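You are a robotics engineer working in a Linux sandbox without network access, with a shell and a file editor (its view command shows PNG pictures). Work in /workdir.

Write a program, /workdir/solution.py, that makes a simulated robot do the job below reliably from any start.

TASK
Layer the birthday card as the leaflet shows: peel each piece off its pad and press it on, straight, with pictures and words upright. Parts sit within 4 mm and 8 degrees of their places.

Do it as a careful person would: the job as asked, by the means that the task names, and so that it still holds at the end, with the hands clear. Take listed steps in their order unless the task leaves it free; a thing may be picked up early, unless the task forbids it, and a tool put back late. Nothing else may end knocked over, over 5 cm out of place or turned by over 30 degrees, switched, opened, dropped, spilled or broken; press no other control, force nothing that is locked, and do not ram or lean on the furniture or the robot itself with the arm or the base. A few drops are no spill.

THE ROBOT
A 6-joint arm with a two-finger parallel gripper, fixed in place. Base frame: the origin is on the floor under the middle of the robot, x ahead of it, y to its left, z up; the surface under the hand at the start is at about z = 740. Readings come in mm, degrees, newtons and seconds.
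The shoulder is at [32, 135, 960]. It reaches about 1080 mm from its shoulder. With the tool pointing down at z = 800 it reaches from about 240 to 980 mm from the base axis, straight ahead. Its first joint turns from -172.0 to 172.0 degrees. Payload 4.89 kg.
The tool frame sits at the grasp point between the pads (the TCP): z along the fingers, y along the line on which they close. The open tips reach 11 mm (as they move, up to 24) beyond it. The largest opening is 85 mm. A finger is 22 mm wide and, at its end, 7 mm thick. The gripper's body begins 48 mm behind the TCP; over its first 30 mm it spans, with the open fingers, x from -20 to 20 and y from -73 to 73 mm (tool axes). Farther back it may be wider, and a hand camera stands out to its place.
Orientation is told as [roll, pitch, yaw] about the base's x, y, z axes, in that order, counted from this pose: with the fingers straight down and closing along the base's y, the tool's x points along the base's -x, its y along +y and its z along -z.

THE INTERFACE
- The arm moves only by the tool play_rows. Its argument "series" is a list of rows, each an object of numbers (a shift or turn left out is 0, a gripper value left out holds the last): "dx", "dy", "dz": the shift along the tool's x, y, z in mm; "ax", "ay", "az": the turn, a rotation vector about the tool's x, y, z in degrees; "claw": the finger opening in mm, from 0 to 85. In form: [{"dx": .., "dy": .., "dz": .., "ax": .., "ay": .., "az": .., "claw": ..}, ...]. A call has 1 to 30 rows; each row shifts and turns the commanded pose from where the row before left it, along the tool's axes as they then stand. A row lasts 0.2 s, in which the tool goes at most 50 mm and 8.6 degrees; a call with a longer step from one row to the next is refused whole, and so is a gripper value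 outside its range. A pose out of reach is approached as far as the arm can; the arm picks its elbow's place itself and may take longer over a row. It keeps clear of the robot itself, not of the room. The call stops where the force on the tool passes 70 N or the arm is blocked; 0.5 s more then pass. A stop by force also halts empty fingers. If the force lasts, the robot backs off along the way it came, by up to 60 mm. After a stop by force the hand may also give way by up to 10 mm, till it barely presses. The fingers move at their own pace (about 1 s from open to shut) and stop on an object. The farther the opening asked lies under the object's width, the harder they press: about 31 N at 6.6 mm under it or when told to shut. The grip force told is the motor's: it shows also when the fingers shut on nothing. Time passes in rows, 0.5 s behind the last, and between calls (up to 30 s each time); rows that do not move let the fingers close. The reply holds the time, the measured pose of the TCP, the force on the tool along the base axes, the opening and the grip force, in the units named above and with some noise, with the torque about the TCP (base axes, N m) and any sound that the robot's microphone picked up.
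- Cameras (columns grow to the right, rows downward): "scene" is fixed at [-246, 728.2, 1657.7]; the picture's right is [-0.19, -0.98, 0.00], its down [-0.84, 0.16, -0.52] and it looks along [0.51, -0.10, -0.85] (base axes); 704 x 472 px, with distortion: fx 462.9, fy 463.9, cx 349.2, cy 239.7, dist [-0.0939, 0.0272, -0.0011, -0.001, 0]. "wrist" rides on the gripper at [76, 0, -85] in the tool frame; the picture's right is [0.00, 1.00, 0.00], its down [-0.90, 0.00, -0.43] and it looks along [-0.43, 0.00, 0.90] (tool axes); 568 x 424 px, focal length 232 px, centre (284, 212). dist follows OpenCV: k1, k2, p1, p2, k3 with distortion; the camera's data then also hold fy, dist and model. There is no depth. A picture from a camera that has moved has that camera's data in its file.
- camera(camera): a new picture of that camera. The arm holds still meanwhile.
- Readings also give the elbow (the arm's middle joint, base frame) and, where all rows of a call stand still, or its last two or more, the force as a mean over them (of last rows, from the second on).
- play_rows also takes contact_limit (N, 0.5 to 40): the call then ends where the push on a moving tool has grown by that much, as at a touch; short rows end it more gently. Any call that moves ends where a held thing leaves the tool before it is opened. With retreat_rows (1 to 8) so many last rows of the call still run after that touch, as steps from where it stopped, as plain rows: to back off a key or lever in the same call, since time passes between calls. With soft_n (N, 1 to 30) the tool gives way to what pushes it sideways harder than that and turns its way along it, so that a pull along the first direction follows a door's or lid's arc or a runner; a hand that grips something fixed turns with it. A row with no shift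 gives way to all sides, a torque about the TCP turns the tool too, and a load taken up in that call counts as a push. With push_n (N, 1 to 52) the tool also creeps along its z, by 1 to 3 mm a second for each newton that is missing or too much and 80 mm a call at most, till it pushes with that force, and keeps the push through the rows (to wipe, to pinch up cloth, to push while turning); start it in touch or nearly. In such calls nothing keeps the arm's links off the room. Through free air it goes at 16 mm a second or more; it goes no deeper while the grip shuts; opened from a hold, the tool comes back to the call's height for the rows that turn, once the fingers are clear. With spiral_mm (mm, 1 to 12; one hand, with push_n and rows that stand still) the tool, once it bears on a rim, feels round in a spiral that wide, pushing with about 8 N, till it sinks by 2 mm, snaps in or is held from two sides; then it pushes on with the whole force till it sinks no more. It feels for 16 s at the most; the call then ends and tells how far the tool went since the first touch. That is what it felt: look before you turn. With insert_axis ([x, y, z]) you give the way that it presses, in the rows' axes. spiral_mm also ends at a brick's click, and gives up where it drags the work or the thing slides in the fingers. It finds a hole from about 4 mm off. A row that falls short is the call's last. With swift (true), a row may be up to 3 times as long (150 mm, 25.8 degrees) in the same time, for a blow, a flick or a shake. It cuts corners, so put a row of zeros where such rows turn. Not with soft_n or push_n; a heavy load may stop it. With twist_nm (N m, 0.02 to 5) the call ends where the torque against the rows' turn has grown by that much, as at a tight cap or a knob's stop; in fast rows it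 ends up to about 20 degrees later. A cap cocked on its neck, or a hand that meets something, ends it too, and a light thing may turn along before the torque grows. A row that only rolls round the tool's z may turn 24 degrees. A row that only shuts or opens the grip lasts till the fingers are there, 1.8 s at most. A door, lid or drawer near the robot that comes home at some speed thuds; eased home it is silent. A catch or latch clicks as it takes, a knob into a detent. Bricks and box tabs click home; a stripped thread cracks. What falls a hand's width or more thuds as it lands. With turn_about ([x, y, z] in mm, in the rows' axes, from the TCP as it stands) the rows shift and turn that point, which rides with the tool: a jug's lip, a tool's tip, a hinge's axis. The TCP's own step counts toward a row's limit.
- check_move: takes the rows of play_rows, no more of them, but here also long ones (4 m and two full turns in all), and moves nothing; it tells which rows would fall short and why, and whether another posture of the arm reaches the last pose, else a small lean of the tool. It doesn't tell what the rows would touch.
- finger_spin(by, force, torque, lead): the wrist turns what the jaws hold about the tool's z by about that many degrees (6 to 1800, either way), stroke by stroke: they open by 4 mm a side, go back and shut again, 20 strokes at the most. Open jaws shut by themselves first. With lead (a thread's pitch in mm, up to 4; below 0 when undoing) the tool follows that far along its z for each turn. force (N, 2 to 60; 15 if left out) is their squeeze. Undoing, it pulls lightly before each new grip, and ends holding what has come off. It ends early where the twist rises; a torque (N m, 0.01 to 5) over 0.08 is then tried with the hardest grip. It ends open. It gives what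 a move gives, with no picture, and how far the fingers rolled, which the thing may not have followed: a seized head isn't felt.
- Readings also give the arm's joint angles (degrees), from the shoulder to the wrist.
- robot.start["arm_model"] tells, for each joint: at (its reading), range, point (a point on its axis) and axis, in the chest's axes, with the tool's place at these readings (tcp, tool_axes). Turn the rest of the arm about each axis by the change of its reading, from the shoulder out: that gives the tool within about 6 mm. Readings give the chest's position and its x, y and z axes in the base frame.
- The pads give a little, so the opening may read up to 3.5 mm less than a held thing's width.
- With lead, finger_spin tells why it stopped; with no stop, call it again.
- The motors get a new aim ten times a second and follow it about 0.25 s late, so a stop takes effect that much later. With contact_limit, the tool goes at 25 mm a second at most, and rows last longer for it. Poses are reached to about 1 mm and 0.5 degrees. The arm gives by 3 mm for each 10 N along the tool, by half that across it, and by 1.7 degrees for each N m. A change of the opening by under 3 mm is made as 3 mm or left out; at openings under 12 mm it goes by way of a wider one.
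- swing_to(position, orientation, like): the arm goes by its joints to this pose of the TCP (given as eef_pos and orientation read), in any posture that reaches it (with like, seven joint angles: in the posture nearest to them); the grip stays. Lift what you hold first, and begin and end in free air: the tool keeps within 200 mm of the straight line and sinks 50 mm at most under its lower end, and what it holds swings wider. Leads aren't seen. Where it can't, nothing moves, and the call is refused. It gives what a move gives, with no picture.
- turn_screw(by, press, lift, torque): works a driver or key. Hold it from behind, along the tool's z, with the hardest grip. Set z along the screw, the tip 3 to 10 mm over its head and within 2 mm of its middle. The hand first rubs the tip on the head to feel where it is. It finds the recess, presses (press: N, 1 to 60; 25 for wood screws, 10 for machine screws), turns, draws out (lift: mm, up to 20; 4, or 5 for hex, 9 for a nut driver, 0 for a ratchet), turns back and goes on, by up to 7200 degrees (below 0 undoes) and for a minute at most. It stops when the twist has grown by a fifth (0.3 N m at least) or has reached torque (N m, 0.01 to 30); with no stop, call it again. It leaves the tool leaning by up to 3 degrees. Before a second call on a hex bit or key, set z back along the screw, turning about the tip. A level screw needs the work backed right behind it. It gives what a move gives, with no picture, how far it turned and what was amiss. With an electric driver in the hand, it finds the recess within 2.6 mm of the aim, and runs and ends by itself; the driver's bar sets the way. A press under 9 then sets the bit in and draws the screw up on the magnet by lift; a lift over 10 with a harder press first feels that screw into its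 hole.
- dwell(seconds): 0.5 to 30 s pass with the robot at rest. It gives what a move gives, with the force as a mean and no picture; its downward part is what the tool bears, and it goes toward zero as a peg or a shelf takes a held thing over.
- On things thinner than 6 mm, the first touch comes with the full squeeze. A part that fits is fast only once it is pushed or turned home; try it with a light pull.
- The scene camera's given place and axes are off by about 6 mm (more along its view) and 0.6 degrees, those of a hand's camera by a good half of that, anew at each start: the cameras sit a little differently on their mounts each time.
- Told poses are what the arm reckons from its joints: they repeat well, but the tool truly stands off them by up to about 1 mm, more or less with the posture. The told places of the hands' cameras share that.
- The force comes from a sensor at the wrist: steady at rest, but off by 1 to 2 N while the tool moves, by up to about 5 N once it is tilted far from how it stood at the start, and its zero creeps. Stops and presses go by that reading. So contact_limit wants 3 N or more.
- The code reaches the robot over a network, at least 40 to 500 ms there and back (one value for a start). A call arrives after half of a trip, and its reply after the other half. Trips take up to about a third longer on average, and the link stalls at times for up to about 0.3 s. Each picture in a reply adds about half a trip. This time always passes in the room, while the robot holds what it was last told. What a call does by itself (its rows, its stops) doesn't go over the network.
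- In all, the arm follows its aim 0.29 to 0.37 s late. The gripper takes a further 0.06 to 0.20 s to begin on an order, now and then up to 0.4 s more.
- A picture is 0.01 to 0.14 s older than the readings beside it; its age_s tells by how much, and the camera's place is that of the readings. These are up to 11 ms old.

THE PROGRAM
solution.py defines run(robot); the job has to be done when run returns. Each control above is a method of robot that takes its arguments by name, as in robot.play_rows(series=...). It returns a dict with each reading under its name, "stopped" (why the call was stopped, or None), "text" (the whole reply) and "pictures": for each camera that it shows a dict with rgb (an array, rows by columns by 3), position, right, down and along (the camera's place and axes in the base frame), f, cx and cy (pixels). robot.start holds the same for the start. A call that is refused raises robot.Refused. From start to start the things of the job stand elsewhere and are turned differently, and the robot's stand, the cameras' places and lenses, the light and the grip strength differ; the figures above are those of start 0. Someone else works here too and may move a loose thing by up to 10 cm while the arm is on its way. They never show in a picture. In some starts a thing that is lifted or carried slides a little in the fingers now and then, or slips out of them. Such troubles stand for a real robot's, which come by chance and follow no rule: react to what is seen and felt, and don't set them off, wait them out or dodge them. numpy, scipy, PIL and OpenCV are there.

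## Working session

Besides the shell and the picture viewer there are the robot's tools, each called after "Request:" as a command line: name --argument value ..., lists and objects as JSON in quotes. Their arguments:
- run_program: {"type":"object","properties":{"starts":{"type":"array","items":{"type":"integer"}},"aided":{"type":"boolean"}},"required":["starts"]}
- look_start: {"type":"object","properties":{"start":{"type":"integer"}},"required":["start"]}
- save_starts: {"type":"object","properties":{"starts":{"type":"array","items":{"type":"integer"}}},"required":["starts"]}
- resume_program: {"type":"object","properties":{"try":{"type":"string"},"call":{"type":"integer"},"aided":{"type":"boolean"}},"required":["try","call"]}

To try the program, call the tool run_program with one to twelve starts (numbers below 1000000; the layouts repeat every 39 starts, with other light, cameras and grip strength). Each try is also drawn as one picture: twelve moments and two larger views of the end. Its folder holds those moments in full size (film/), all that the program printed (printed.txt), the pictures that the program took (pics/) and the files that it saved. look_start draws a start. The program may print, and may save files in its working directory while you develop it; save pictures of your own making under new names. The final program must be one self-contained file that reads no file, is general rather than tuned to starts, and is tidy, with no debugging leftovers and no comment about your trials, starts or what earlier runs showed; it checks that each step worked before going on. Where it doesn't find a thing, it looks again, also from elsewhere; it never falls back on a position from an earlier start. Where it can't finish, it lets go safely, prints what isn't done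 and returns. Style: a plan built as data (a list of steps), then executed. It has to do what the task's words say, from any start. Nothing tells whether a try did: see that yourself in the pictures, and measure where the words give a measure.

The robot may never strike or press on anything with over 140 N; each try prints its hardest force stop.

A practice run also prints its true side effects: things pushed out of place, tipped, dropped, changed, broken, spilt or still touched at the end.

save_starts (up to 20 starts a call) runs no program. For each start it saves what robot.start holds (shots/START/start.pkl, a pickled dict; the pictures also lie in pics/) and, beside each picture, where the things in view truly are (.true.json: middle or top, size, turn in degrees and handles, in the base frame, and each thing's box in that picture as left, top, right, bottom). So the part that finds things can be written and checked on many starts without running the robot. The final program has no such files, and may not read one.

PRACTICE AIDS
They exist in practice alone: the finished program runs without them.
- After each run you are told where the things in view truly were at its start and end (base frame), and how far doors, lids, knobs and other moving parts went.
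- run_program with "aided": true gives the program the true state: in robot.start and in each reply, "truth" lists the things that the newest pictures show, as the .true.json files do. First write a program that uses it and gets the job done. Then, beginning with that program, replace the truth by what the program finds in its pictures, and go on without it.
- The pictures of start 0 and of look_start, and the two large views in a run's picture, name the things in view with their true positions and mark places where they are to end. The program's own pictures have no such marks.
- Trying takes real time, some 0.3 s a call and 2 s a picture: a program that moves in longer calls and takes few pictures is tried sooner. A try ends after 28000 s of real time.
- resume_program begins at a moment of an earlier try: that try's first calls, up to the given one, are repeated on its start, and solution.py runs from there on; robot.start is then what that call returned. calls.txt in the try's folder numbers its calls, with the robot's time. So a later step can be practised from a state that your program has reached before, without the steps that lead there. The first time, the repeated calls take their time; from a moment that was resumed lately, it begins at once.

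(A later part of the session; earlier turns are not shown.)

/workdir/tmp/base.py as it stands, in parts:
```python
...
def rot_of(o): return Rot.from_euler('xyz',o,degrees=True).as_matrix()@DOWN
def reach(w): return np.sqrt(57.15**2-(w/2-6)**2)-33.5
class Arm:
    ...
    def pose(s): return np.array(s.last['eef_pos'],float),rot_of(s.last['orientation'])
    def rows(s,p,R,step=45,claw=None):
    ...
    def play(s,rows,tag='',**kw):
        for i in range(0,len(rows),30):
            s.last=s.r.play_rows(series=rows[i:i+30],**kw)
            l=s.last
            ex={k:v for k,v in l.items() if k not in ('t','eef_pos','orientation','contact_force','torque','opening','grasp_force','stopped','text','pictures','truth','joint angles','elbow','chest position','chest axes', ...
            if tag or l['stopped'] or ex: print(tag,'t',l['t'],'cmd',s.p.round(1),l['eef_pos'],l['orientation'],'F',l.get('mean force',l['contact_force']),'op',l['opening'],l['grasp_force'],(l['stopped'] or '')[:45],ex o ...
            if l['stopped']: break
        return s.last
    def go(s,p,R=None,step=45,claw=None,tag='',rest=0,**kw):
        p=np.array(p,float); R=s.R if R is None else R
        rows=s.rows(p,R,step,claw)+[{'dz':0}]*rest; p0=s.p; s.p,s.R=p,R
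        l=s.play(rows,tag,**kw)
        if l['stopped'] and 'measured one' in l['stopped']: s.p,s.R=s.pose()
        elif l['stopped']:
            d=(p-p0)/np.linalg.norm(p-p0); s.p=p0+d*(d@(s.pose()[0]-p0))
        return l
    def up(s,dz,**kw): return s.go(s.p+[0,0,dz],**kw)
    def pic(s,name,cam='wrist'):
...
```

Request:
resume_program --try "009_start1" --call 156 --aided true

```text
start 1: the program ran to its end; ended at 293 s after 5 calls; force stops 0; side effects: none; picture: runs/013_start1/film.png
truly, at the start (base frame, mm): floral mat middle [145.0, 788.0, 766.0], turned -45.0 degrees; dandelion tile middle [216.0, 859.0, 766.0], turned -45.0 degrees; floral mat middle [87.0, 846.0, 766.0], turned -45.0 degrees; dandelion tile middle [158.0, 917.0, 766.0], turned -45.0 degrees; floral mat middle [29.0, 904.0, 766.0], turned -45.0 degrees; dandelion tile middle [100.0, 975.0, 766.0], turned -45.0 degrees; mug topper middle [519.0, 555.0, 766.0], turned -45.0 degrees; purple butterfly topper middle [463.0, 612.0, 766.0], turned -45.0 degrees; yellow butterfly topper middle [576.0, 499.0, 766.0], turned -45.0 degrees; champagne foil strip middle [329.0, 831.0, 766.0], turned -45.0 degrees; sentiment strip middle [435.0, 725.0, 766.0], turned -45.0 degrees; paper rose middle [392.0, 541.0, 769.0], turned -45.0 degrees; paper rose middle [435.0, 499.0, 769.0], turned -45.0 degrees; resin bow middle [491.0, 442.0, 768.0], turned -45.0 degrees
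truly, at the end (base frame, mm): floral mat middle [324.0, 640.0, 766.0], turned -45.0 degrees; dandelion tile middle [325.0, 640.0, 770.0], turned -45.0 degrees; floral mat middle [284.0, 681.0, 766.0], turned -45.0 degrees; dandelion tile middle [284.0, 680.0, 770.0], turned -45.0 degrees; floral mat middle [245.0, 720.0, 766.0], turned -45.0 degrees; dandelion tile middle [243.0, 719.0, 770.0], turned -45.0 degrees; mug topper middle [284.0, 680.0, 774.0], turned -45.0 degrees; purple butterfly topper middle [239.0, 716.0, 775.0], turned -45.0 degrees; yellow butterfly topper middle [318.0, 636.0, 775.0], turned -45.0 degrees; champagne foil strip middle [246.0, 641.0, 770.0], turned -45.0 degrees; sentiment strip middle [245.0, 641.0, 774.0], turned -45.0 degrees; penciled card blank middle [275.0, 670.0, 764.0], turned -45.0 degrees; card making board middle [318.0, 714.0, 752.0], turned -45.0 degrees; birthday card leaflet middle [519.0, 911.0, 873.0], turned -46.0 degrees
> start 792.4 0.0 [([250.0, 646.0, 767.0], -45.0, 0)]
> up 795.4 0.0 [([250.0, 646.0, 769.0], -45.0, 1)]
> open 795.4 11.9 [([245.0, 642.0, 769.0], -45.0, 1)]
> up 800.0 11.9 [([245.0, 641.0, 774.0], -45.0, 4)]
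```

```bash
cd /workdir
cat tmp/base.py > solution.py; cat >> solution.py <<'E'
def run(robot):
    a=Arm(robot)
    f=[t for t in robot.start['truth'] if 'foil' in t['name']][0]
    y=f['yaw']; u=np.array([np.cos(np.radians(y)),np.sin(np.radians(y)),0]); v=np.array([-u[1],u[0],0])
    c=np.array(f['centre'])+75*u-90*v; c[2]=0
    P=lambda a,b,z: c+a*u+b*v+[0,0,z]
    def near(name,p): return min([t for t in a.last['truth'] if name in t['name']],key=lambda t:np.linalg.norm((t['centre']-p)[:2]))
    a.go(P(0,-55,900),rot_of([0,0,y]))
    out=[]
    for name,src,w in [('mug',(255,30),39),('purple',(175,30),26),('yellow',(335,30),26),('sent',(75,90),19),('foil',(-75,90),26),('dand',(-175,30),48),('floral',(-175,-70),56)]:
        r=reach(w); a.go(P(*src,790+r),claw=w+8); res=''
        for depth in np.arange(0.5,6.1,.25):
            s=np.array(near(name,a.p)['centre']); s[2]=764-depth+r
            a.play(a.rows(s+[0,0,4],a.R,8)+[{'dz':0},{'dz':4},{'dz':0},{'dz':0},{'claw':w-3},{'dz':0},{'dz':0}]); a.p=s
            t0=near(name,a.p); d=764+r-a.last['eef_pos'][2]
            a.play([{'claw':w+8}]); t=near(name,a.p)
            stuck=np.linalg.norm(np.array(t['centre'])-t0['centre'])>2.5
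            res+=' %.1f%s'%(d,'*' if stuck else '')
            if t['tilt']>10: res+=' TILT'; break
        out.append(name+res); a.up(30)
    print('\n'.join(out))
E
```

```text
(no output)
```

Request:
run_program --starts '[30,7]' --aided true

```text
start 30: the program ran to its end; ended at 669 s after 309 calls; force stops 0; side effects: none; picture: runs/014_start30/film.png
truly, at the start (base frame, mm): floral mat middle [560.0, 355.0, 766.0], turned -90.0 degrees; dandelion tile middle [660.0, 355.0, 766.0], turned -90.0 degrees; floral mat middle [560.0, 437.0, 766.0], turned -90.0 degrees; dandelion tile middle [660.0, 437.0, 766.0], turned -90.0 degrees; floral mat middle [560.0, 519.0, 766.0], turned -90.0 degrees; dandelion tile middle [660.0, 519.0, 766.0], turned -90.0 degrees; mug topper middle [660.0, -75.0, 766.0], turned -90.0 degrees; purple butterfly topper middle [660.0, 5.0, 766.0], turned -90.0 degrees; yellow butterfly topper middle [660.0, -155.0, 766.0], turned -90.0 degrees; champagne foil strip middle [720.0, 255.0, 766.0], turned -90.0 degrees; sentiment strip middle [720.0, 105.0, 766.0], turned -90.0 degrees; paper rose middle [560.0, 5.0, 769.0], turned -90.0 degrees; paper rose middle [560.0, -55.0, 769.0], turned -90.0 degrees; resin bow middle [560.0, -135.0, 768.0], turned -90.0 degrees
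truly, at the end (base frame, mm): floral mat middle [560.0, 355.0, 766.0], turned -90.0 degrees; dandelion tile middle [660.0, 355.0, 766.0], turned -90.0 degrees; floral mat middle [560.0, 437.0, 766.0], turned -90.0 degrees; dandelion tile middle [660.0, 437.0, 766.0], turned -90.0 degrees; floral mat middle [560.0, 519.0, 766.0], turned -90.0 degrees; dandelion tile middle [660.0, 519.0, 766.0], turned -90.0 degrees; champagne foil strip middle [721.0, 255.0, 766.0], turned -90.0 degrees; sentiment strip middle [730.0, 105.0, 763.0], turned -90.0 degrees; paper rose middle [560.0, -55.0, 769.0], turned -90.0 degrees; resin bow middle [560.0, -135.0, 768.0], turned -90.0 degrees; penciled card blank middle [575.0, 180.0, 760.0], turned -90.0 degrees; card making board middle [630.0, 180.0, 752.0], turned -90.0 degrees; birthday card leaflet middle [910.0, 180.0, 873.0], turned -90.0 degrees
mug 0.6 0.5 0.9 0.8 1.5 1.6 1.5 1.5 1.8 2.3* 2.1* 2.4 2.1* 2.6* 3.0* 2.8 3.2 3.4 3.8 4.3 4.0 4.5 4.7
purple -0.7 -0.6 -0.9 -0.9 -0.1 -0.2 -0.2 0.7 0.6 0.9 0.9 0.9 1.6 1.5 1.6 2.4 2.5 2.4 2.5 3.0 3.2 3.3 3.7
yellow -2.0 -2.1 -1.2 -1.5 -1.6 -0.7 -0.7 -0.2 -0.3 -0.2 -0.3 0.3 0.2 0.5 0.5 1.4 1.4 1.1 2.3 2.3 2.3 2.1 2.1
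sent -4.2 -4.0 -3.8 -4.0 -3.9 -3.7 -3.7 -3.8 -1.9 TILT
foil -3.9 -3.9 -3.9 -4.0 -3.9 -3.9 -3.9 -4.0 -3.9 -3.8 -3.9 -4.1 -1.3 -1.2 -1.2 -0.2 -0.3 -0.4 -0.3 0.3 0.3 0.5 0.3
dand -5.0 -5.0 -4.3 -4.3 -4.2 -4.2 -4.0 -4.0 -4.3 -4.2 -4.3 -4.2 -4.0 -4.1 -4.1 -1.6 -1.6 -1.8 -1.3 -1.3 -0.6 -0.6 -0.1
floral -6.0 -5.1 -5.2 -5.3 -4.8 -4.6 -4.7 -4.7 -4.3 -4.4 -4.5 -4.4 -4.1 -4.1 -4.4 -4.1 -4.0 -4.3 -4.3 -4.1 -4.1 -4.5 -1.3

start 7: the program ran to its end; ended at 535 s after 265 calls; force stops 0; side effects: none; picture: runs/014_start7/film.png
truly, at the start (base frame, mm): floral mat middle [560.0, 505.0, 766.0], turned -90.0 degrees; dandelion tile middle [660.0, 505.0, 766.0], turned -90.0 degrees; floral mat middle [560.0, 587.0, 766.0], turned -90.0 degrees; dandelion tile middle [660.0, 587.0, 766.0], turned -90.0 degrees; floral mat middle [560.0, 669.0, 766.0], turned -90.0 degrees; dandelion tile middle [660.0, 669.0, 766.0], turned -90.0 degrees; mug topper middle [660.0, 75.0, 766.0], turned -90.0 degrees; purple butterfly topper middle [660.0, 155.0, 766.0], turned -90.0 degrees; yellow butterfly topper middle [660.0, -5.0, 766.0], turned -90.0 degrees; champagne foil strip middle [720.0, 405.0, 766.0], turned -90.0 degrees; sentiment strip middle [720.0, 255.0, 766.0], turned -90.0 degrees; paper rose middle [560.0, 155.0, 769.0], turned -90.0 degrees; paper rose middle [560.0, 95.0, 769.0], turned -90.0 degrees; resin bow middle [560.0, 15.0, 768.0], turned -90.0 degrees; penciled card blank middle [575.0, 330.0, 760.0], turned -90.0 degrees; card making board middle [630.0, 330.0, 752.0], turned -90.0 degrees
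truly, at the end (base frame, mm): floral mat middle [548.0, 507.0, 766.0], turned -90.0 degrees; dandelion tile middle [643.0, 507.0, 766.0], turned -90.0 degrees; floral mat middle [560.0, 587.0, 766.0], turned -90.0 degrees; dandelion tile middle [660.0, 587.0, 766.0], turned -90.0 degrees; floral mat middle [560.0, 669.0, 766.0], turned -90.0 degrees; dandelion tile middle [660.0, 669.0, 766.0], turned -90.0 degrees; champagne foil strip middle [708.0, 404.0, 764.0], turned -90.0 degrees; sentiment strip middle [711.0, 255.0, 764.0], turned -90.0 degrees; paper rose middle [560.0, 155.0, 769.0], turned -90.0 degrees; paper rose middle [559.0, 95.0, 769.0], turned -90.0 degrees; resin bow middle [559.0, 15.0, 768.0], turned -90.0 degrees; penciled card blank middle [575.0, 330.0, 760.0], turned -90.0 degrees; card making board middle [630.0, 330.0, 752.0], turned -90.0 degrees; birthday card leaflet middle [923.0, 330.0, 873.0], turned -91.0 degrees
mug 0.8 1.6 1.4 2.4 2.4 2.3 2.9 2.8 2.5 2.6 3.3 2.9 4.0 3.7 3.4 4.2 4.7 4.8 4.3 4.7 5.5 5.4 5.2
purple 0.6 0.8 0.7 0.7 1.5 1.4 1.5 1.5 2.3 2.1 1.8 2.3 3.0 2.6 3.3 2.8 3.2 3.2 3.7 3.4 4.0 4.1 4.3
yellow -0.7 -0.5 -0.7 0.1 -0.8 -1.1 -1.3 -1.5 -1.5 -1.4 -1.3 -1.2 -1.2 -1.2 0.9 1.7 2.3 2.2 2.6 2.3 3.1 3.5 3.2
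sent -2.0 -2.1 -1.4 -1.2 -1.5 -1.6* TILT
foil -2.3 -2.3 -2.2 -1.5 -1.8 -1.7 -1.4 -1.4 -1.5* TILT
dand -3.1 -2.5 -2.8 -2.4 -2.2 -1.9 -1.7 -1.9 -1.5 -1.5 -1.7 -1.7 -1.6 -1.7 -1.6 -1.5 -1.7 -1.4 TILT
floral -5.5 -5.9 -3.0 -3.0* -3.2* -2.8* -2.9 -2.5 -3.0 -2.5 -1.9 -2.0 -2.3 -1.5 -1.9 -1.0 -1.0 -0.9 -1.1 -0.8 -1.1 -1.5 -1.3
```

```bash
cd /workdir
python3 - <<'E'
s=open('tmp/base.py').read()
s=s.replace("        return l\n    def up","        elif abs(l['contact_force'][2])<2.5:\n            pm,Rm=s.pose(); s.p=(s.p+pm)/2; s.R=s.R@Rot.from_rotvec(Rot.from_matrix(s.R.T@Rm).as_rotvec()*.3).as_matrix()\n        return l\n    def up")
open('tmp/base.py','w').write(s)
E
cat tmp/base.py > solution.py; cat >> solution.py <<'E'
def run(robot):
    a=Arm(robot)
    f=[t for t in robot.start['truth'] if 'foil' in t['name']][0]
    y=f['yaw']; u=np.array([np.cos(np.radians(y)),np.sin(np.radians(y)),0]); v=np.array([-u[1],u[0],0])
    c=np.array(f['centre'])+75*u-90*v; c[2]=0
    P=lambda a,b,z: c+a*u+b*v+[0,0,z]
    def near(name,p): return min([t for t in a.last['truth'] if name in t['name']],key=lambda t:np.linalg.norm((t['centre']-p)[:2]))
    a.go(P(0,-55,900),rot_of([0,0,y]))
    out=[]
    for name,src,w,t in [('mug',(255,30),39,0),('mug',(255,30),39,0),('purple',(175,30),26,0),('sent',(75,90),19,0),('dand',(-175,30),48,0)]:
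        R=rot_of([0,0,y+t])
        r=reach(w); a.go(P(*src,790+r),R,claw=w+8); res=''
        for depth in np.arange(0,5.1,.2):
            s=P(*src,764-depth+r)
            a.go(s+[0,0,4],R,step=8); a.go(s,R); a.play([{'claw':w-3},{'dz':0},{'dz':0}])
            t0=near(name,a.p); d=764+r-a.last['eef_pos'][2]
            a.play([{'claw':w+8}]); t=near(name,a.p)
            stuck=np.linalg.norm(np.array(t['centre'])-t0['centre'])>2.5
            res+=' %.1f%s'%(d,'*' if stuck else '')
            if t['tilt']>10: res+=' TILT'; break
        out.append(name+res); a.up(30)
    for name,src,w in [('foil',(-75,90),14),('floral',(-175,-70),20),('yellow',(335,30),8),('sent',(75,90),0)]:
        r=reach(w); a.go(P(*src,790+r),R,claw=w);a.play([{'claw':w}]); res=''
        for d in np.arange(1,8,.5):
            a.go(P(*src,768+r-d),R,step=1); F=a.last['contact_force'][2]
            a.go(P(*src,774+r),R,step=3); t=near(name,a.p)
            res+=' %.0f%s'%(F,'*' if t['centre'][2]>767 else '')
        out.append('press '+name+res); a.up(30)
    print('\n'.join(out))
E
```

```text
(no output)
```

Request:
run_program --starts '[30,10]' --aided true

```text
start 30: the program ran to its end; ended at 913 s after 615 calls; force stops 0; side effects: none; picture: runs/015_start30/film.png
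truly, at the start (base frame, mm): floral mat middle [560.0, 355.0, 766.0], turned -90.0 degrees; dandelion tile middle [660.0, 355.0, 766.0], turned -90.0 degrees; floral mat middle [560.0, 437.0, 766.0], turned -90.0 degrees; dandelion tile middle [660.0, 437.0, 766.0], turned -90.0 degrees; floral mat middle [560.0, 519.0, 766.0], turned -90.0 degrees; dandelion tile middle [660.0, 519.0, 766.0], turned -90.0 degrees; mug topper middle [660.0, -75.0, 766.0], turned -90.0 degrees; purple butterfly topper middle [660.0, 5.0, 766.0], turned -90.0 degrees; yellow butterfly topper middle [660.0, -155.0, 766.0], turned -90.0 degrees; champagne foil strip middle [720.0, 255.0, 766.0], turned -90.0 degrees; sentiment strip middle [720.0, 105.0, 766.0], turned -90.0 degrees; paper rose middle [560.0, 5.0, 769.0], turned -90.0 degrees; paper rose middle [560.0, -55.0, 769.0], turned -90.0 degrees; resin bow middle [560.0, -135.0, 768.0], turned -90.0 degrees
truly, at the end (base frame, mm): floral mat middle [560.0, 355.0, 766.0], turned -90.0 degrees; dandelion tile middle [661.0, 353.0, 766.0], turned -90.0 degrees; floral mat middle [560.0, 437.0, 766.0], turned -90.0 degrees; dandelion tile middle [660.0, 437.0, 766.0], turned -90.0 degrees; floral mat middle [560.0, 519.0, 766.0], turned -90.0 degrees; dandelion tile middle [660.0, 519.0, 766.0], turned -90.0 degrees; mug topper middle [659.0, -94.0, 764.0], turned -146.0 degrees; purple butterfly topper middle [661.0, 6.0, 766.0], turned -90.0 degrees; yellow butterfly topper middle [660.0, -155.0, 766.0], turned -90.0 degrees; champagne foil strip middle [720.0, 255.0, 766.0], turned -90.0 degrees; sentiment strip middle [720.0, 105.0, 766.0], turned -90.0 degrees; paper rose middle [560.0, 5.0, 769.0], turned -90.0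 degrees; paper rose middle [560.0, -55.0, 769.0], turned -90.0 degrees; resin bow middle [560.0, -135.0, 768.0], turned -90.0 degrees; card making board middle [630.0, 180.0, 752.0], turned -90.0 degrees; penciled card blank middle [575.0, 180.0, 760.0], turned -90.0 degrees
mug -0.4 0.0 0.5 0.4 1.1 0.7 0.6 1.6 1.8 1.6 2.1 2.2 2.3* 2.4 2.6 2.7 3.1 3.2 3.4 3.8 3.8 4.2 4.1 4.2 4.5 5.0
mug 0.1 0.0 0.1 0.1 0.7 0.6 0.5 2.0 1.2 1.8 2.1* 2.4* 2.5 2.3* 2.2* 3.1 TILT
purple 0.2 0.1 0.3 0.5 1.0 0.9 1.2 1.5 2.0 1.8 1.7 2.2 2.2 2.8 2.6 3.4 2.6 3.7 3.6 3.6 3.9 4.2 4.5 4.4 4.8 4.9
sent -0.3 0.1 0.3 0.2 0.8 0.5 0.9 1.5 1.2 1.6 1.6 1.7 2.5 2.7 3.0 2.6 2.9 3.2 3.5 3.5 3.4 4.5 4.1 4.5 4.3 4.6
dand -0.6 -0.3 -0.1 0.3 0.7 0.8 1.2 0.7 1.6 1.9 1.7 1.5 2.2 2.5 2.8 2.9 2.9 3.1 3.4 3.6 3.6 3.7 3.6 4.0 5.0 4.4
press foil 4 4 5 4 7 7 6 9 10 13 13 13 13 15
press floral 3 4 5 7 8 7 11 13 12 13 12 14 14 17
press yellow 3 3 4 8 8 8 10 10 9 12 15 16 17 17
press sent 4 6 5 5 8 10 9 10 11 11 11 14 16 18

start 10: the program ran to its end; ended at 1137 s after 615 calls; force stops 0; side effects: none; picture: runs/015_start10/film.png
truly, at the start (base frame, mm): floral mat middle [216.0, 788.0, 766.0], turned -45.0 degrees; dandelion tile middle [286.0, 859.0, 766.0], turned -45.0 degrees; floral mat middle [158.0, 846.0, 766.0], turned -45.0 degrees; dandelion tile middle [228.0, 917.0, 766.0], turned -45.0 degrees; floral mat middle [100.0, 904.0, 766.0], turned -45.0 degrees; dandelion tile middle [170.0, 975.0, 766.0], turned -45.0 degrees; mug topper middle [590.0, 555.0, 766.0], turned -45.0 degrees; purple butterfly topper middle [534.0, 612.0, 766.0], turned -45.0 degrees; yellow butterfly topper middle [647.0, 499.0, 766.0], turned -45.0 degrees; champagne foil strip middle [400.0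, 831.0, 766.0], turned -45.0 degrees; sentiment strip middle [506.0, 725.0, 766.0], turned -45.0 degrees; paper rose middle [463.0, 541.0, 769.0], turned -45.0 degrees; paper rose middle [506.0, 499.0, 769.0], turned -45.0 degrees; resin bow middle [562.0, 442.0, 768.0], turned -45.0 degrees
truly, at the end (base frame, mm): floral mat middle [216.0, 789.0, 766.0], turned -45.0 degrees; dandelion tile middle [286.0, 860.0, 766.0], turned -45.0 degrees; floral mat middle [158.0, 847.0, 766.0], turned -45.0 degrees; dandelion tile middle [229.0, 917.0, 766.0], turned -45.0 degrees; floral mat middle [100.0, 905.0, 766.0], turned -45.0 degrees; dandelion tile middle [171.0, 975.0, 766.0], turned -45.0 degrees; mug topper middle [602.0, 544.0, 765.0], turned -56.0 degrees; purple butterfly topper middle [533.0, 614.0, 766.0], turned -45.0 degrees; yellow butterfly topper middle [647.0, 499.0, 766.0], turned -45.0 degrees; champagne foil strip middle [400.0, 831.0, 766.0], turned -45.0 degrees; sentiment strip middle [507.0, 725.0, 766.0], turned -45.0 degrees; paper rose middle [463.0, 541.0, 769.0], turned -45.0 degrees; paper rose middle [506.0, 499.0, 769.0], turned -45.0 degrees; resin bow middle [562.0, 442.0, 768.0], turned -45.0 degrees; card making board middle [389.0, 714.0, 752.0], turned -45.0 degrees; penciled card blank middle [350.0, 675.0, 760.0], turned -45.0 degrees
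mug -0.1 -0.3 0.2 0.4 1.3 1.0 0.8 0.6 1.7 2.7 2.2* 2.3 2.8* 2.5* 3.2* 2.9 2.7 3.5 2.9 4.0 4.0 4.3 4.1 3.9 4.8 5.1
mug -0.2 -0.4 0.4 0.1 1.2 1.1 1.7 1.4 1.4 2.0* 1.6* 1.4 2.5 2.2 2.0* 2.8 TILT
purple 0.1 0.3 0.3 0.3 0.7 0.6 1.3 1.2 1.1 2.3 2.0 2.2 1.8 2.6 2.6 2.9 3.6 2.9 3.8 3.7 3.7 4.0 3.6 4.6 5.0 4.8
sent 0.0 0.2 0.7 0.5 0.2 1.4 0.6 0.8 1.7 1.5 1.6 1.5 2.0 2.3 2.3 2.6 3.1 3.2 3.2 3.9 3.8 3.8 3.9 4.6 4.2 4.4
dand -0.7 -0.5 0.3 0.3 0.5 0.6 0.7 1.4 1.4 1.4 1.2 2.4 2.2 1.6 2.3 3.0 3.5 3.6 3.4 3.9 3.9 3.9 4.0 3.7 5.2 4.4
press foil 3 3 5 6 5 6 6 8 9 9 10 12 13 13
press floral 3 4 4 5 6 7 8 9 12 11 11 13 13 15
press yellow 2 2 5 6 5 6 7 10 10 12 12 12 11 13
press sent 3 3 4 6 7 8 8 9 11 9 9 11 12 14
```

```bash
cd /workdir
cat tmp/base.py > solution.py; cat >> solution.py <<'E'
def run(robot):
    a=Arm(robot)
    def S(): return [t for t in a.last['truth'] if t['name'][:4]=='sent'][0]
    def show(tag): print('>',tag,a.last['eef_pos'],a.last.get('mean force'),S()['centre'],S()['tilt'])
    robot.camera(camera='wrist'); a.play([{'dz':0}]); 
    y=S()['yaw']; u=np.array([np.cos(np.radians(y)),np.sin(np.radians(y)),0]); v=np.array([-u[1],u[0],0])
    if a.p[2]<800:
        a.p[2]-=4; a.up(5,rest=3); show('up1')
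        for i in range(4): a.go(a.p+u*1.5,rest=3); show('side')
        a.up(4,rest=3); show('up')
        return
    c=np.array(S()['centre']); R=rot_of([0,0,y]); rng=np.random.default_rng(0); out=[]
    import io,contextlib
    with contextlib.redirect_stdout(io.StringIO()):
      for w,n in ((6,120),(0,120)):
        a.go(c+[0,0,40],R,claw=w); a.play([{'claw':w}])
        for i in range(n):
            p=c+u*rng.uniform(-3,3)+v*rng.uniform(-1,1)+[0,0,2+reach(w)+4]
            a.go(p,R)
            if S()['centre'][2]>768.5: out.append((w,i,'cling')); break
            a.go(p-[0,0,10],R,step=1,contact_limit=4); a.up(-4,step=1,rest=2)
        out.append((w,i))
    print(out)
E
```

```text
(no output)
```

Request:
resume_program --try "009_start1" --call 156 --aided true

```text
start 1: the program ran to its end; ended at 300 s after 8 calls; force stops 0; side effects: none; picture: runs/016_start1/film.png
truly, at the start (base frame, mm): floral mat middle [145.0, 788.0, 766.0], turned -45.0 degrees; dandelion tile middle [216.0, 859.0, 766.0], turned -45.0 degrees; floral mat middle [87.0, 846.0, 766.0], turned -45.0 degrees; dandelion tile middle [158.0, 917.0, 766.0], turned -45.0 degrees; floral mat middle [29.0, 904.0, 766.0], turned -45.0 degrees; dandelion tile middle [100.0, 975.0, 766.0], turned -45.0 degrees; mug topper middle [519.0, 555.0, 766.0], turned -45.0 degrees; purple butterfly topper middle [463.0, 612.0, 766.0], turned -45.0 degrees; yellow butterfly topper middle [576.0, 499.0, 766.0], turned -45.0 degrees; champagne foil strip middle [329.0, 831.0, 766.0], turned -45.0 degrees; sentiment strip middle [435.0, 725.0, 766.0], turned -45.0 degrees; paper rose middle [392.0, 541.0, 769.0], turned -45.0 degrees; paper rose middle [435.0, 499.0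, 769.0], turned -45.0 degrees; resin bow middle [491.0, 442.0, 768.0], turned -45.0 degrees
truly, at the end (base frame, mm): floral mat middle [330.0, 645.0, 763.0], turned -45.0 degrees; dandelion tile middle [330.0, 645.0, 767.0], turned -45.0 degrees; floral mat middle [290.0, 686.0, 763.0], turned -45.0 degrees; dandelion tile middle [289.0, 684.0, 767.0], turned -45.0 degrees; floral mat middle [251.0, 725.0, 763.0], turned -45.0 degrees; dandelion tile middle [248.0, 723.0, 767.0], turned -45.0 degrees; mug topper middle [289.0, 684.0, 771.0], turned -45.0 degrees; purple butterfly topper middle [244.0, 720.0, 771.0], turned -44.0 degrees; yellow butterfly topper middle [324.0, 641.0, 771.0], turned -44.0 degrees; champagne foil strip middle [251.0, 646.0, 763.0], turned -45.0 degrees; sentiment strip middle [250.0, 646.0, 767.0], turned -45.0 degrees; penciled card blank middle [280.0, 675.0, 760.0], turned -45.0 degrees; card making board middle [318.0, 714.0, 752.0], turned -45.0 degrees; birthday card leaflet middle [519.0, 911.0, 873.0], turned -46.0 degrees
> up1 [251.2, 645.3, 793.6] [-0.45, 0.37, 0.0] [250.0, 646.0, 768.0] 0
> side [252.1, 643.9, 793.2] [-0.4, 0.5, 0.16] [250.0, 646.0, 767.0] 0
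> side [253.1, 642.9, 793.2] [-0.22, 0.43, 0.24] [250.0, 646.0, 767.0] 0
> side [253.9, 642.1, 793.2] [-0.12, 0.39, -0.06] [250.0, 646.0, 767.0] 0
> side [254.8, 640.3, 793.1] [-0.18, 0.67, 0.0] [250.0, 646.0, 767.0] 0
> up [254.8, 640.3, 797.3] [-0.97, 0.48, -0.4] [250.0, 646.0, 767.0] 0
```

Request:
resume_program --try "009_start10" --call 200 --aided true

```text
start 10: the program ran to its end; ended at 1925 s after 726 calls; force stops 0; side effects: bc words is still touched; picture: runs/017_start10/film.png
truly, at the start (base frame, mm): floral mat middle [216.0, 788.0, 766.0], turned -45.0 degrees; dandelion tile middle [286.0, 859.0, 766.0], turned -45.0 degrees; floral mat middle [158.0, 846.0, 766.0], turned -45.0 degrees; dandelion tile middle [228.0, 917.0, 766.0], turned -45.0 degrees; floral mat middle [100.0, 904.0, 766.0], turned -45.0 degrees; dandelion tile middle [170.0, 975.0, 766.0], turned -45.0 degrees; mug topper middle [590.0, 555.0, 766.0], turned -45.0 degrees; purple butterfly topper middle [534.0, 612.0, 766.0], turned -45.0 degrees; yellow butterfly topper middle [647.0, 499.0, 766.0], turned -45.0 degrees; champagne foil strip middle [400.0, 831.0, 766.0], turned -45.0 degrees; sentiment strip middle [506.0, 725.0, 766.0], turned -45.0 degrees; paper rose middle [463.0, 541.0, 769.0], turned -45.0 degrees; paper rose middle [506.0, 499.0, 769.0], turned -45.0 degrees; resin bow middle [562.0, 442.0, 768.0], turned -45.0 degrees
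truly, at the end (base frame, mm): floral mat middle [400.0, 646.0, 763.0], turned -45.0 degrees; dandelion tile middle [400.0, 646.0, 767.0], turned -45.0 degrees; floral mat middle [359.0, 687.0, 763.0], turned -45.0 degrees; dandelion tile middle [360.0, 686.0, 767.0], turned -45.0 degrees; floral mat middle [321.0, 725.0, 763.0], turned -45.0 degrees; dandelion tile middle [320.0, 725.0, 767.0], turned -45.0 degrees; mug topper middle [348.0, 672.0, 771.0], turned -43.0 degrees; purple butterfly topper middle [317.0, 722.0, 771.0], turned -45.0 degrees; champagne foil strip middle [323.0, 648.0, 763.0], turned -45.0 degrees; sentiment strip middle [323.0, 647.0, 767.0], turned -45.0 degrees; paper rose middle [271.0, 700.0, 765.0], turned -45.0 degrees; paper rose middle [375.0, 597.0, 765.0], turned -45.0 degrees; resin bow middle [387.0, 713.0, 765.0], turned -45.0 degrees; penciled card blank middle [351.0, 677.0, 760.0], turned -45.0 degrees; card making board middle [390.0, 715.0, 752.0], turned -45.0 degrees; birthday card leaflet middle [590.0, 919.0, 873.0], turned -46.0 degrees
[(6, 119), (0, 119)]
```

```bash
cd /workdir; echo ------; cat tmp/base.py; echo ------; cat tmp/aided1.py
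```

```text
------
import pickle
import numpy as np
from scipy.spatial.transform import Rotation as Rot
DOWN=np.diag([-1.,1.,-1.])
def rot_of(o): return Rot.from_euler('xyz',o,degrees=True).as_matrix()@DOWN
def reach(w): return np.sqrt(57.15**2-(w/2-6)**2)-33.5
class Arm:
    def __init__(s,robot):
        s.r=robot; s.last=robot.start; s.n=0; s.p,s.R=s.pose()
    def pose(s): return np.array(s.last['eef_pos'],float),rot_of(s.last['orientation'])
    def rows(s,p,R,step=45,claw=None):
        p0,R0=s.p,s.R
        rv=Rot.from_matrix(R0.T@R).as_rotvec()
        n=int(max(1,np.ceil(np.linalg.norm(p-p0)/step),np.ceil(np.degrees(np.linalg.norm(rv))/8)))
        out=[]
        for i in range(n):
            Ri=R0@Rot.from_rotvec(rv*i/n).as_matrix()
            d=Ri.T@(p-p0)/n; a=np.degrees(rv)/n
            row=dict(zip(('dx','dy','dz','ax','ay','az'),map(float,(*d,*a))))
            if claw is not None: row['claw']=float(claw)
            out.append(row)
        return out
    def play(s,rows,tag='',**kw):
        for i in range(0,len(rows),30):
            s.last=s.r.play_rows(series=rows[i:i+30],**kw)
            l=s.last
            ex={k:v for k,v in l.items() if k not in ('t','eef_pos','orientation','contact_force','torque','opening','grasp_force','stopped','text','pictures','truth','joint angles','elbow','chest position','chest axes','mean force') and 'joints allow' not in k and 'stopped in' not in k}
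            if tag or l['stopped'] or ex: print(tag,'t',l['t'],'cmd',s.p.round(1),l['eef_pos'],l['orientation'],'F',l.get('mean force',l['contact_force']),'op',l['opening'],l['grasp_force'],(l['stopped'] or '')[:45],ex or '')
            if l['stopped']: break
        return s.last
    def go(s,p,R=None,step=45,claw=None,tag='',rest=0,**kw):
        p=np.array(p,float); R=s.R if R is None else R
        rows=s.rows(p,R,step,claw)+[{'dz':0}]*rest; p0=s.p; s.p,s.R=p,R
        l=s.play(rows,tag,**kw)
        if l['stopped'] and 'measured one' in l['stopped']: s.p,s.R=s.pose()
        elif l['stopped']:
            d=(p-p0)/np.linalg.norm(p-p0); s.p=p0+d*(d@(s.pose()[0]-p0))
        elif abs(l['contact_force'][2])<2.5:
            pm,Rm=s.pose(); s.p=(s.p+pm)/2; s.R=s.R@Rot.from_rotvec(Rot.from_matrix(s.R.T@Rm).as_rotvec()*.3).as_matrix()
        return l
    def up(s,dz,**kw): return s.go(s.p+[0,0,dz],**kw)
    def pic(s,name,cam='wrist'):
        r=s.r.camera(camera=cam)
        pickle.dump(dict(pic=r['pictures'][cam],last={k:v for k,v in s.last.items() if k!='pictures'},truth=r.get('truth')),open(f'{s.n:02d}_{name}.pkl','wb')); s.n+=1
        for t in r.get('truth') or []:
            if np.linalg.norm(np.array(t['centre'])[:2]-s.p[:2])<15 or 'blank' in t['name']: print('      truth',name,[v for k,v in t.items() if k not in('box','size')])
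        return r
------
import pickle
import numpy as np
from scipy.spatial.transform import Rotation as Rot
DOWN=np.diag([-1.,1.,-1.])
def rot_of(o): return Rot.from_euler('xyz',o,degrees=True).as_matrix()@DOWN
def reach(w): return np.sqrt(57.15**2-(w/2-6)**2)-33.5
class Arm:
    def __init__(s,robot):
        s.r=robot; s.last=robot.start; s.n=0; s.p,s.R=s.pose()
    def pose(s): return np.array(s.last['eef_pos'],float),rot_of(s.last['orientation'])
    def rows(s,p,R,step=45,claw=None):
        p0,R0=s.p,s.R
        rv=Rot.from_matrix(R0.T@R).as_rotvec()
        n=int(max(1,np.ceil(np.linalg.norm(p-p0)/step),np.ceil(np.degrees(np.linalg.norm(rv))/8)))
        out=[]
        for i in range(n):
            Ri=R0@Rot.from_rotvec(rv*i/n).as_matrix()
            d=Ri.T@(p-p0)/n; a=np.degrees(rv)/n
            row=dict(zip(('dx','dy','dz','ax','ay','az'),map(float,(*d,*a))))
            if claw is not None: row['claw']=float(claw)
            out.append(row)
        return out
    def play(s,rows,tag='',**kw):
        for i in range(0,len(rows),30):
            s.last=s.r.play_rows(series=rows[i:i+30],**kw)
            l=s.last
            ex={k:v for k,v in l.items() if k not in ('t','eef_pos','orientation','contact_force','torque','opening','grasp_force','stopped','text','pictures','truth','joint angles','elbow','chest position','chest axes','mean force') and 'joints allow' not in k and 'stopped in' not in k}
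            if tag or l['stopped'] or ex: print(tag,'t',l['t'],'cmd',s.p.round(1),l['eef_pos'],l['orientation'],'F',l.get('mean force',l['contact_force']),'op',l['opening'],l['grasp_force'],(l['stopped'] or '')[:45],ex or '')
            if l['stopped']: break
        return s.last
    def go(s,p,R=None,step=45,claw=None,tag='',rest=0,**kw):
        p=np.array(p,float); R=s.R if R is None else R
        rows=s.rows(p,R,step,claw)+[{'dz':0}]*rest; p0=s.p; s.p,s.R=p,R
        l=s.play(rows,tag,**kw)
        if l['stopped'] and 'measured one' in l['stopped']: s.p,s.R=s.pose()
        elif l['stopped']:
            d=(p-p0)/np.linalg.norm(p-p0); s.p=p0+d*(d@(s.pose()[0]-p0))
        return l
    def up(s,dz,**kw): return s.go(s.p+[0,0,dz],**kw)
    def pic(s,name,cam='wrist'):
        r=s.r.camera(camera=cam)
        pickle.dump(dict(pic=r['pictures'][cam],last={k:v for k,v in s.last.items() if k!='pictures'},truth=r.get('truth')),open(f'{s.n:02d}_{name}.pkl','wb')); s.n+=1
        for t in r.get('truth') or []:
            if np.linalg.norm(np.array(t['centre'])[:2]-s.p[:2])<15 or 'blank' in t['name']: print('      truth',name,[v for k,v in t.items() if k not in('box','size')])
        return r
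from scipy.optimize import least_squares
def elbow(m,p,R,q0):
    def fk(q):
        p=np.array(m['tcp']);R=np.array(m['tool_axes']).T
        for i in range(6,-1,-1):
            r=Rot.from_rotvec(np.array(m['axis'][i])*np.radians(q[i]-m['at'][i])).as_matrix();o=np.array(m['point'][i])
            p=o+r@(p-o);R=r@R
        return p+[0,0,960],R
    def f(q):
        a,b=fk(q);return np.r_[a-p,300*Rot.from_matrix(b@R.T).as_rotvec()]
    r=least_squares(f,q0,max_nfev=40);return r.x[3] if r.cost<.1 else 0
PLAN=[('floral',(-175,-70),(56,12),56,0),('floral',(-257,-70),(0,12),56,0),('floral',(-339,-70),(-56,12),56,0),
('dand',(-175,30),(56,12),48,4),('dand',(-257,30),(0,12),48,4),('dand',(-339,30),(-56,12),48,4),
('purple',(175,30),(-56,6),26,8),('mug',(255,30),(0,12),39,8),('yellow',(335,30),(56,6),26,8),
('foil',(-75,90),(0,-41),26,0),('sent',(75,90),(0,-41),19,4),('bow',(315,-70),(0,52),39,0),('rose',(175,-70),(-73,-41),20,0),('rose',(235,-70),(73,-41),20,0)]
def run(robot):
    a=Arm(robot)
    f=[t for t in robot.start['truth'] if 'foil' in t['name']][0]
    y=f['yaw']; u=np.array([np.cos(np.radians(y)),np.sin(np.radians(y)),0]); v=np.array([-u[1],u[0],0])
    c=np.array(f['centre'])+75*u-90*v; c[2]=0
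    P=lambda a,b,z: c+a*u+b*v+[0,0,z]
    B=lambda d: np.round([d@u,d@v,d[2]],1).tolist()
    def near(name,p): return min([t for t in a.last['truth'] if name in t['name']],key=lambda t:np.linalg.norm((t['centre']-p)[:2]))
    def rel(name):
        t=near(name,a.p); return B(np.array(t['centre'])-a.last['eef_pos']),t['yaw']-y,t['tilt'],a.last['opening'],a.last['grasp_force']
    a.go(P(0,-55,900),rot_of([0,0,y]))
    print(robot.check_move(series=[{'dy':600}])); print(robot.check_move(series=[{'dy':60}]))
    for name,src,dst,w,z in PLAN:
        t=near(name,P(*src,0)); s=np.array(t['centre']); s[2]=0
        if np.linalg.norm(s-P(*src,0))>2: print('> MOVED',name,B(s-c),t['yaw']-y,t['tilt'],t['centre'][2]); continue
        yaw=y; lean=0; off=np.zeros(3); depth=2.5
        if name=='bow': yaw=y+90; off=2.5*v; depth=0
        if name=='rose': depth=1
        if name=='dand' and elbow(robot.start['arm_model'],s+[0,0,815],rot_of([0,0,yaw]),a.last['joint angles'])<18:
            yaw=y+90; w=42
            while elbow(robot.start['arm_model'],s+[0,0,790]-rot_of([0,-lean,yaw])[:,2]*22,rot_of([0,-lean,yaw]),a.last['joint angles'])<18: lean+=2
            depth=3.5-11*np.sin(np.radians(lean))
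        R=rot_of([0,-lean,yaw]); off=off-R[:,2]*reach(w)
        d=P(dst[0],dst[1]-55,0)+off; s=s+off
        a.go(s+[0,0,790],R,claw=w+12)
        a.go(s+[0,0,764-depth],step=8,rest=1)
        a.play([{'claw':w+3},{'claw':w-3}]); log=[rel(name)]
        a.go(s+[0,0,782],step=4); log.append(rel(name))
        if not a.last['stopped']: a.go(d+[0,0,782],step=25); log.append(rel(name))
        if not a.last['stopped']: a.go(d+[0,0,761+z+4],step=6); log.append(rel(name))
        if a.last['stopped'] or a.last['grasp_force']<5:
            print('> LOST',name,log,'tcp',B(a.p-c),[(B(t['centre']-c),t['yaw']-y,t['tilt']) for t in a.last['truth'] if name in t['name']]); a.up(10); continue
        a.up(-10,step=1,contact_limit=3); log.append(rel(name))
        a.play([{'claw':w+7}]); t=near(name,a.p); e0=B(t['centre']-P(dst[0],dst[1]-55,0))
        a.up(16); a.go(P(dst[0],dst[1]-55,761+z+14+reach(0)),rot_of([0,0,yaw]),claw=0); a.play([{'claw':0}])
        a.up(-16,step=1,contact_limit=3); top=a.p[2]-reach(0); a.up(-4,step=1,rest=3); F=a.last['mean force']; a.go([*a.p[:2],815])
        t=near(name,a.p)
        ch=max(np.abs(np.array(l[0])-log[0][0]).max() for l in log)>1.6 or max(abs(l[1])+l[2] for l in log)>2
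        print('>',name,lean,'op',log[0][3:],'rel',e0,'end',B(t['centre']-P(dst[0],dst[1]-55,0)),t['yaw']-y,t['tilt'],'top',round(top,1),F[2],('SLID',log) if ch else '')
    a.up(100); a.pic('end')
```

```bash
cd /workdir; cat tmp/v.py; ls; ls runs; ls runs/004_start30 | head -50; ls shots/0; nproc; free -g
```

```text
import pickle,glob,numpy as np,cv2
def load(f): return pickle.load(open(f,'rb'))
def proj(p,X):
    d=np.asarray(X,float)-p['position'];z=d@p['along']
    return np.stack([p['cx']+p['f']*(d@p['right'])/z,p['cy']+p['f']*(d@p['down'])/z],-1)
def ortho(p,c,u,v,w,h,s):
    a=(np.arange(int(w*s))+.5)/s-w/2;b=h/2-(np.arange(int(h*s))+.5)/s
    X=np.array(c,float)+a[None,:,None]*np.array(u)+b[:,None,None]*np.array(v)
    m=proj(p,X).astype(np.float32)
    return cv2.remap(p['rgb'],m[...,0],m[...,1],cv2.INTER_CUBIC)
def save(n,im): cv2.imwrite(n,np.ascontiguousarray(im[...,::-1]) if im.ndim==3 else im)
def grid(g,n):
    g=list(g)
    while len(g)%n: g.append(g[0]*0)
    return np.vstack([np.hstack(g[i:i+n]) for i in range(0,len(g),n)])
pics
runs
shots
solution.py
start0
tmp
002_start1
004_start30
005_start30
006_start30
007_start23
008_start23
009_start1
009_start10
009_start30
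010_start10
011_start1
012_start10
013_start1
014_start30
014_start7
015_start10
015_start30
016_start1
017_start10
00_over.pkl
01_card.pkl
02_card2.pkl
03_card3.pkl
04_leaf.pkl
05_leaf.pkl
06_leaf.pkl
07_leaf.pkl
08_leaf.pkl
09_leaf.pkl
10_leaf.pkl
11_leaf.pkl
12_leaf.pkl
13_leaf.pkl
14_piece.pkl
15_piece.pkl
16_piece.pkl
17_piece.pkl
18_piece.pkl
19_piece.pkl
20_piece.pkl
21_piece.pkl
22_piece.pkl
calls.txt
film
film.png
pics
printed.txt
solution.py
pics
start.pkl
2
               total        used        free      shared  buff/cache   available
Mem:               3           0           3           0           0           3
Swap:              0           0           0
```

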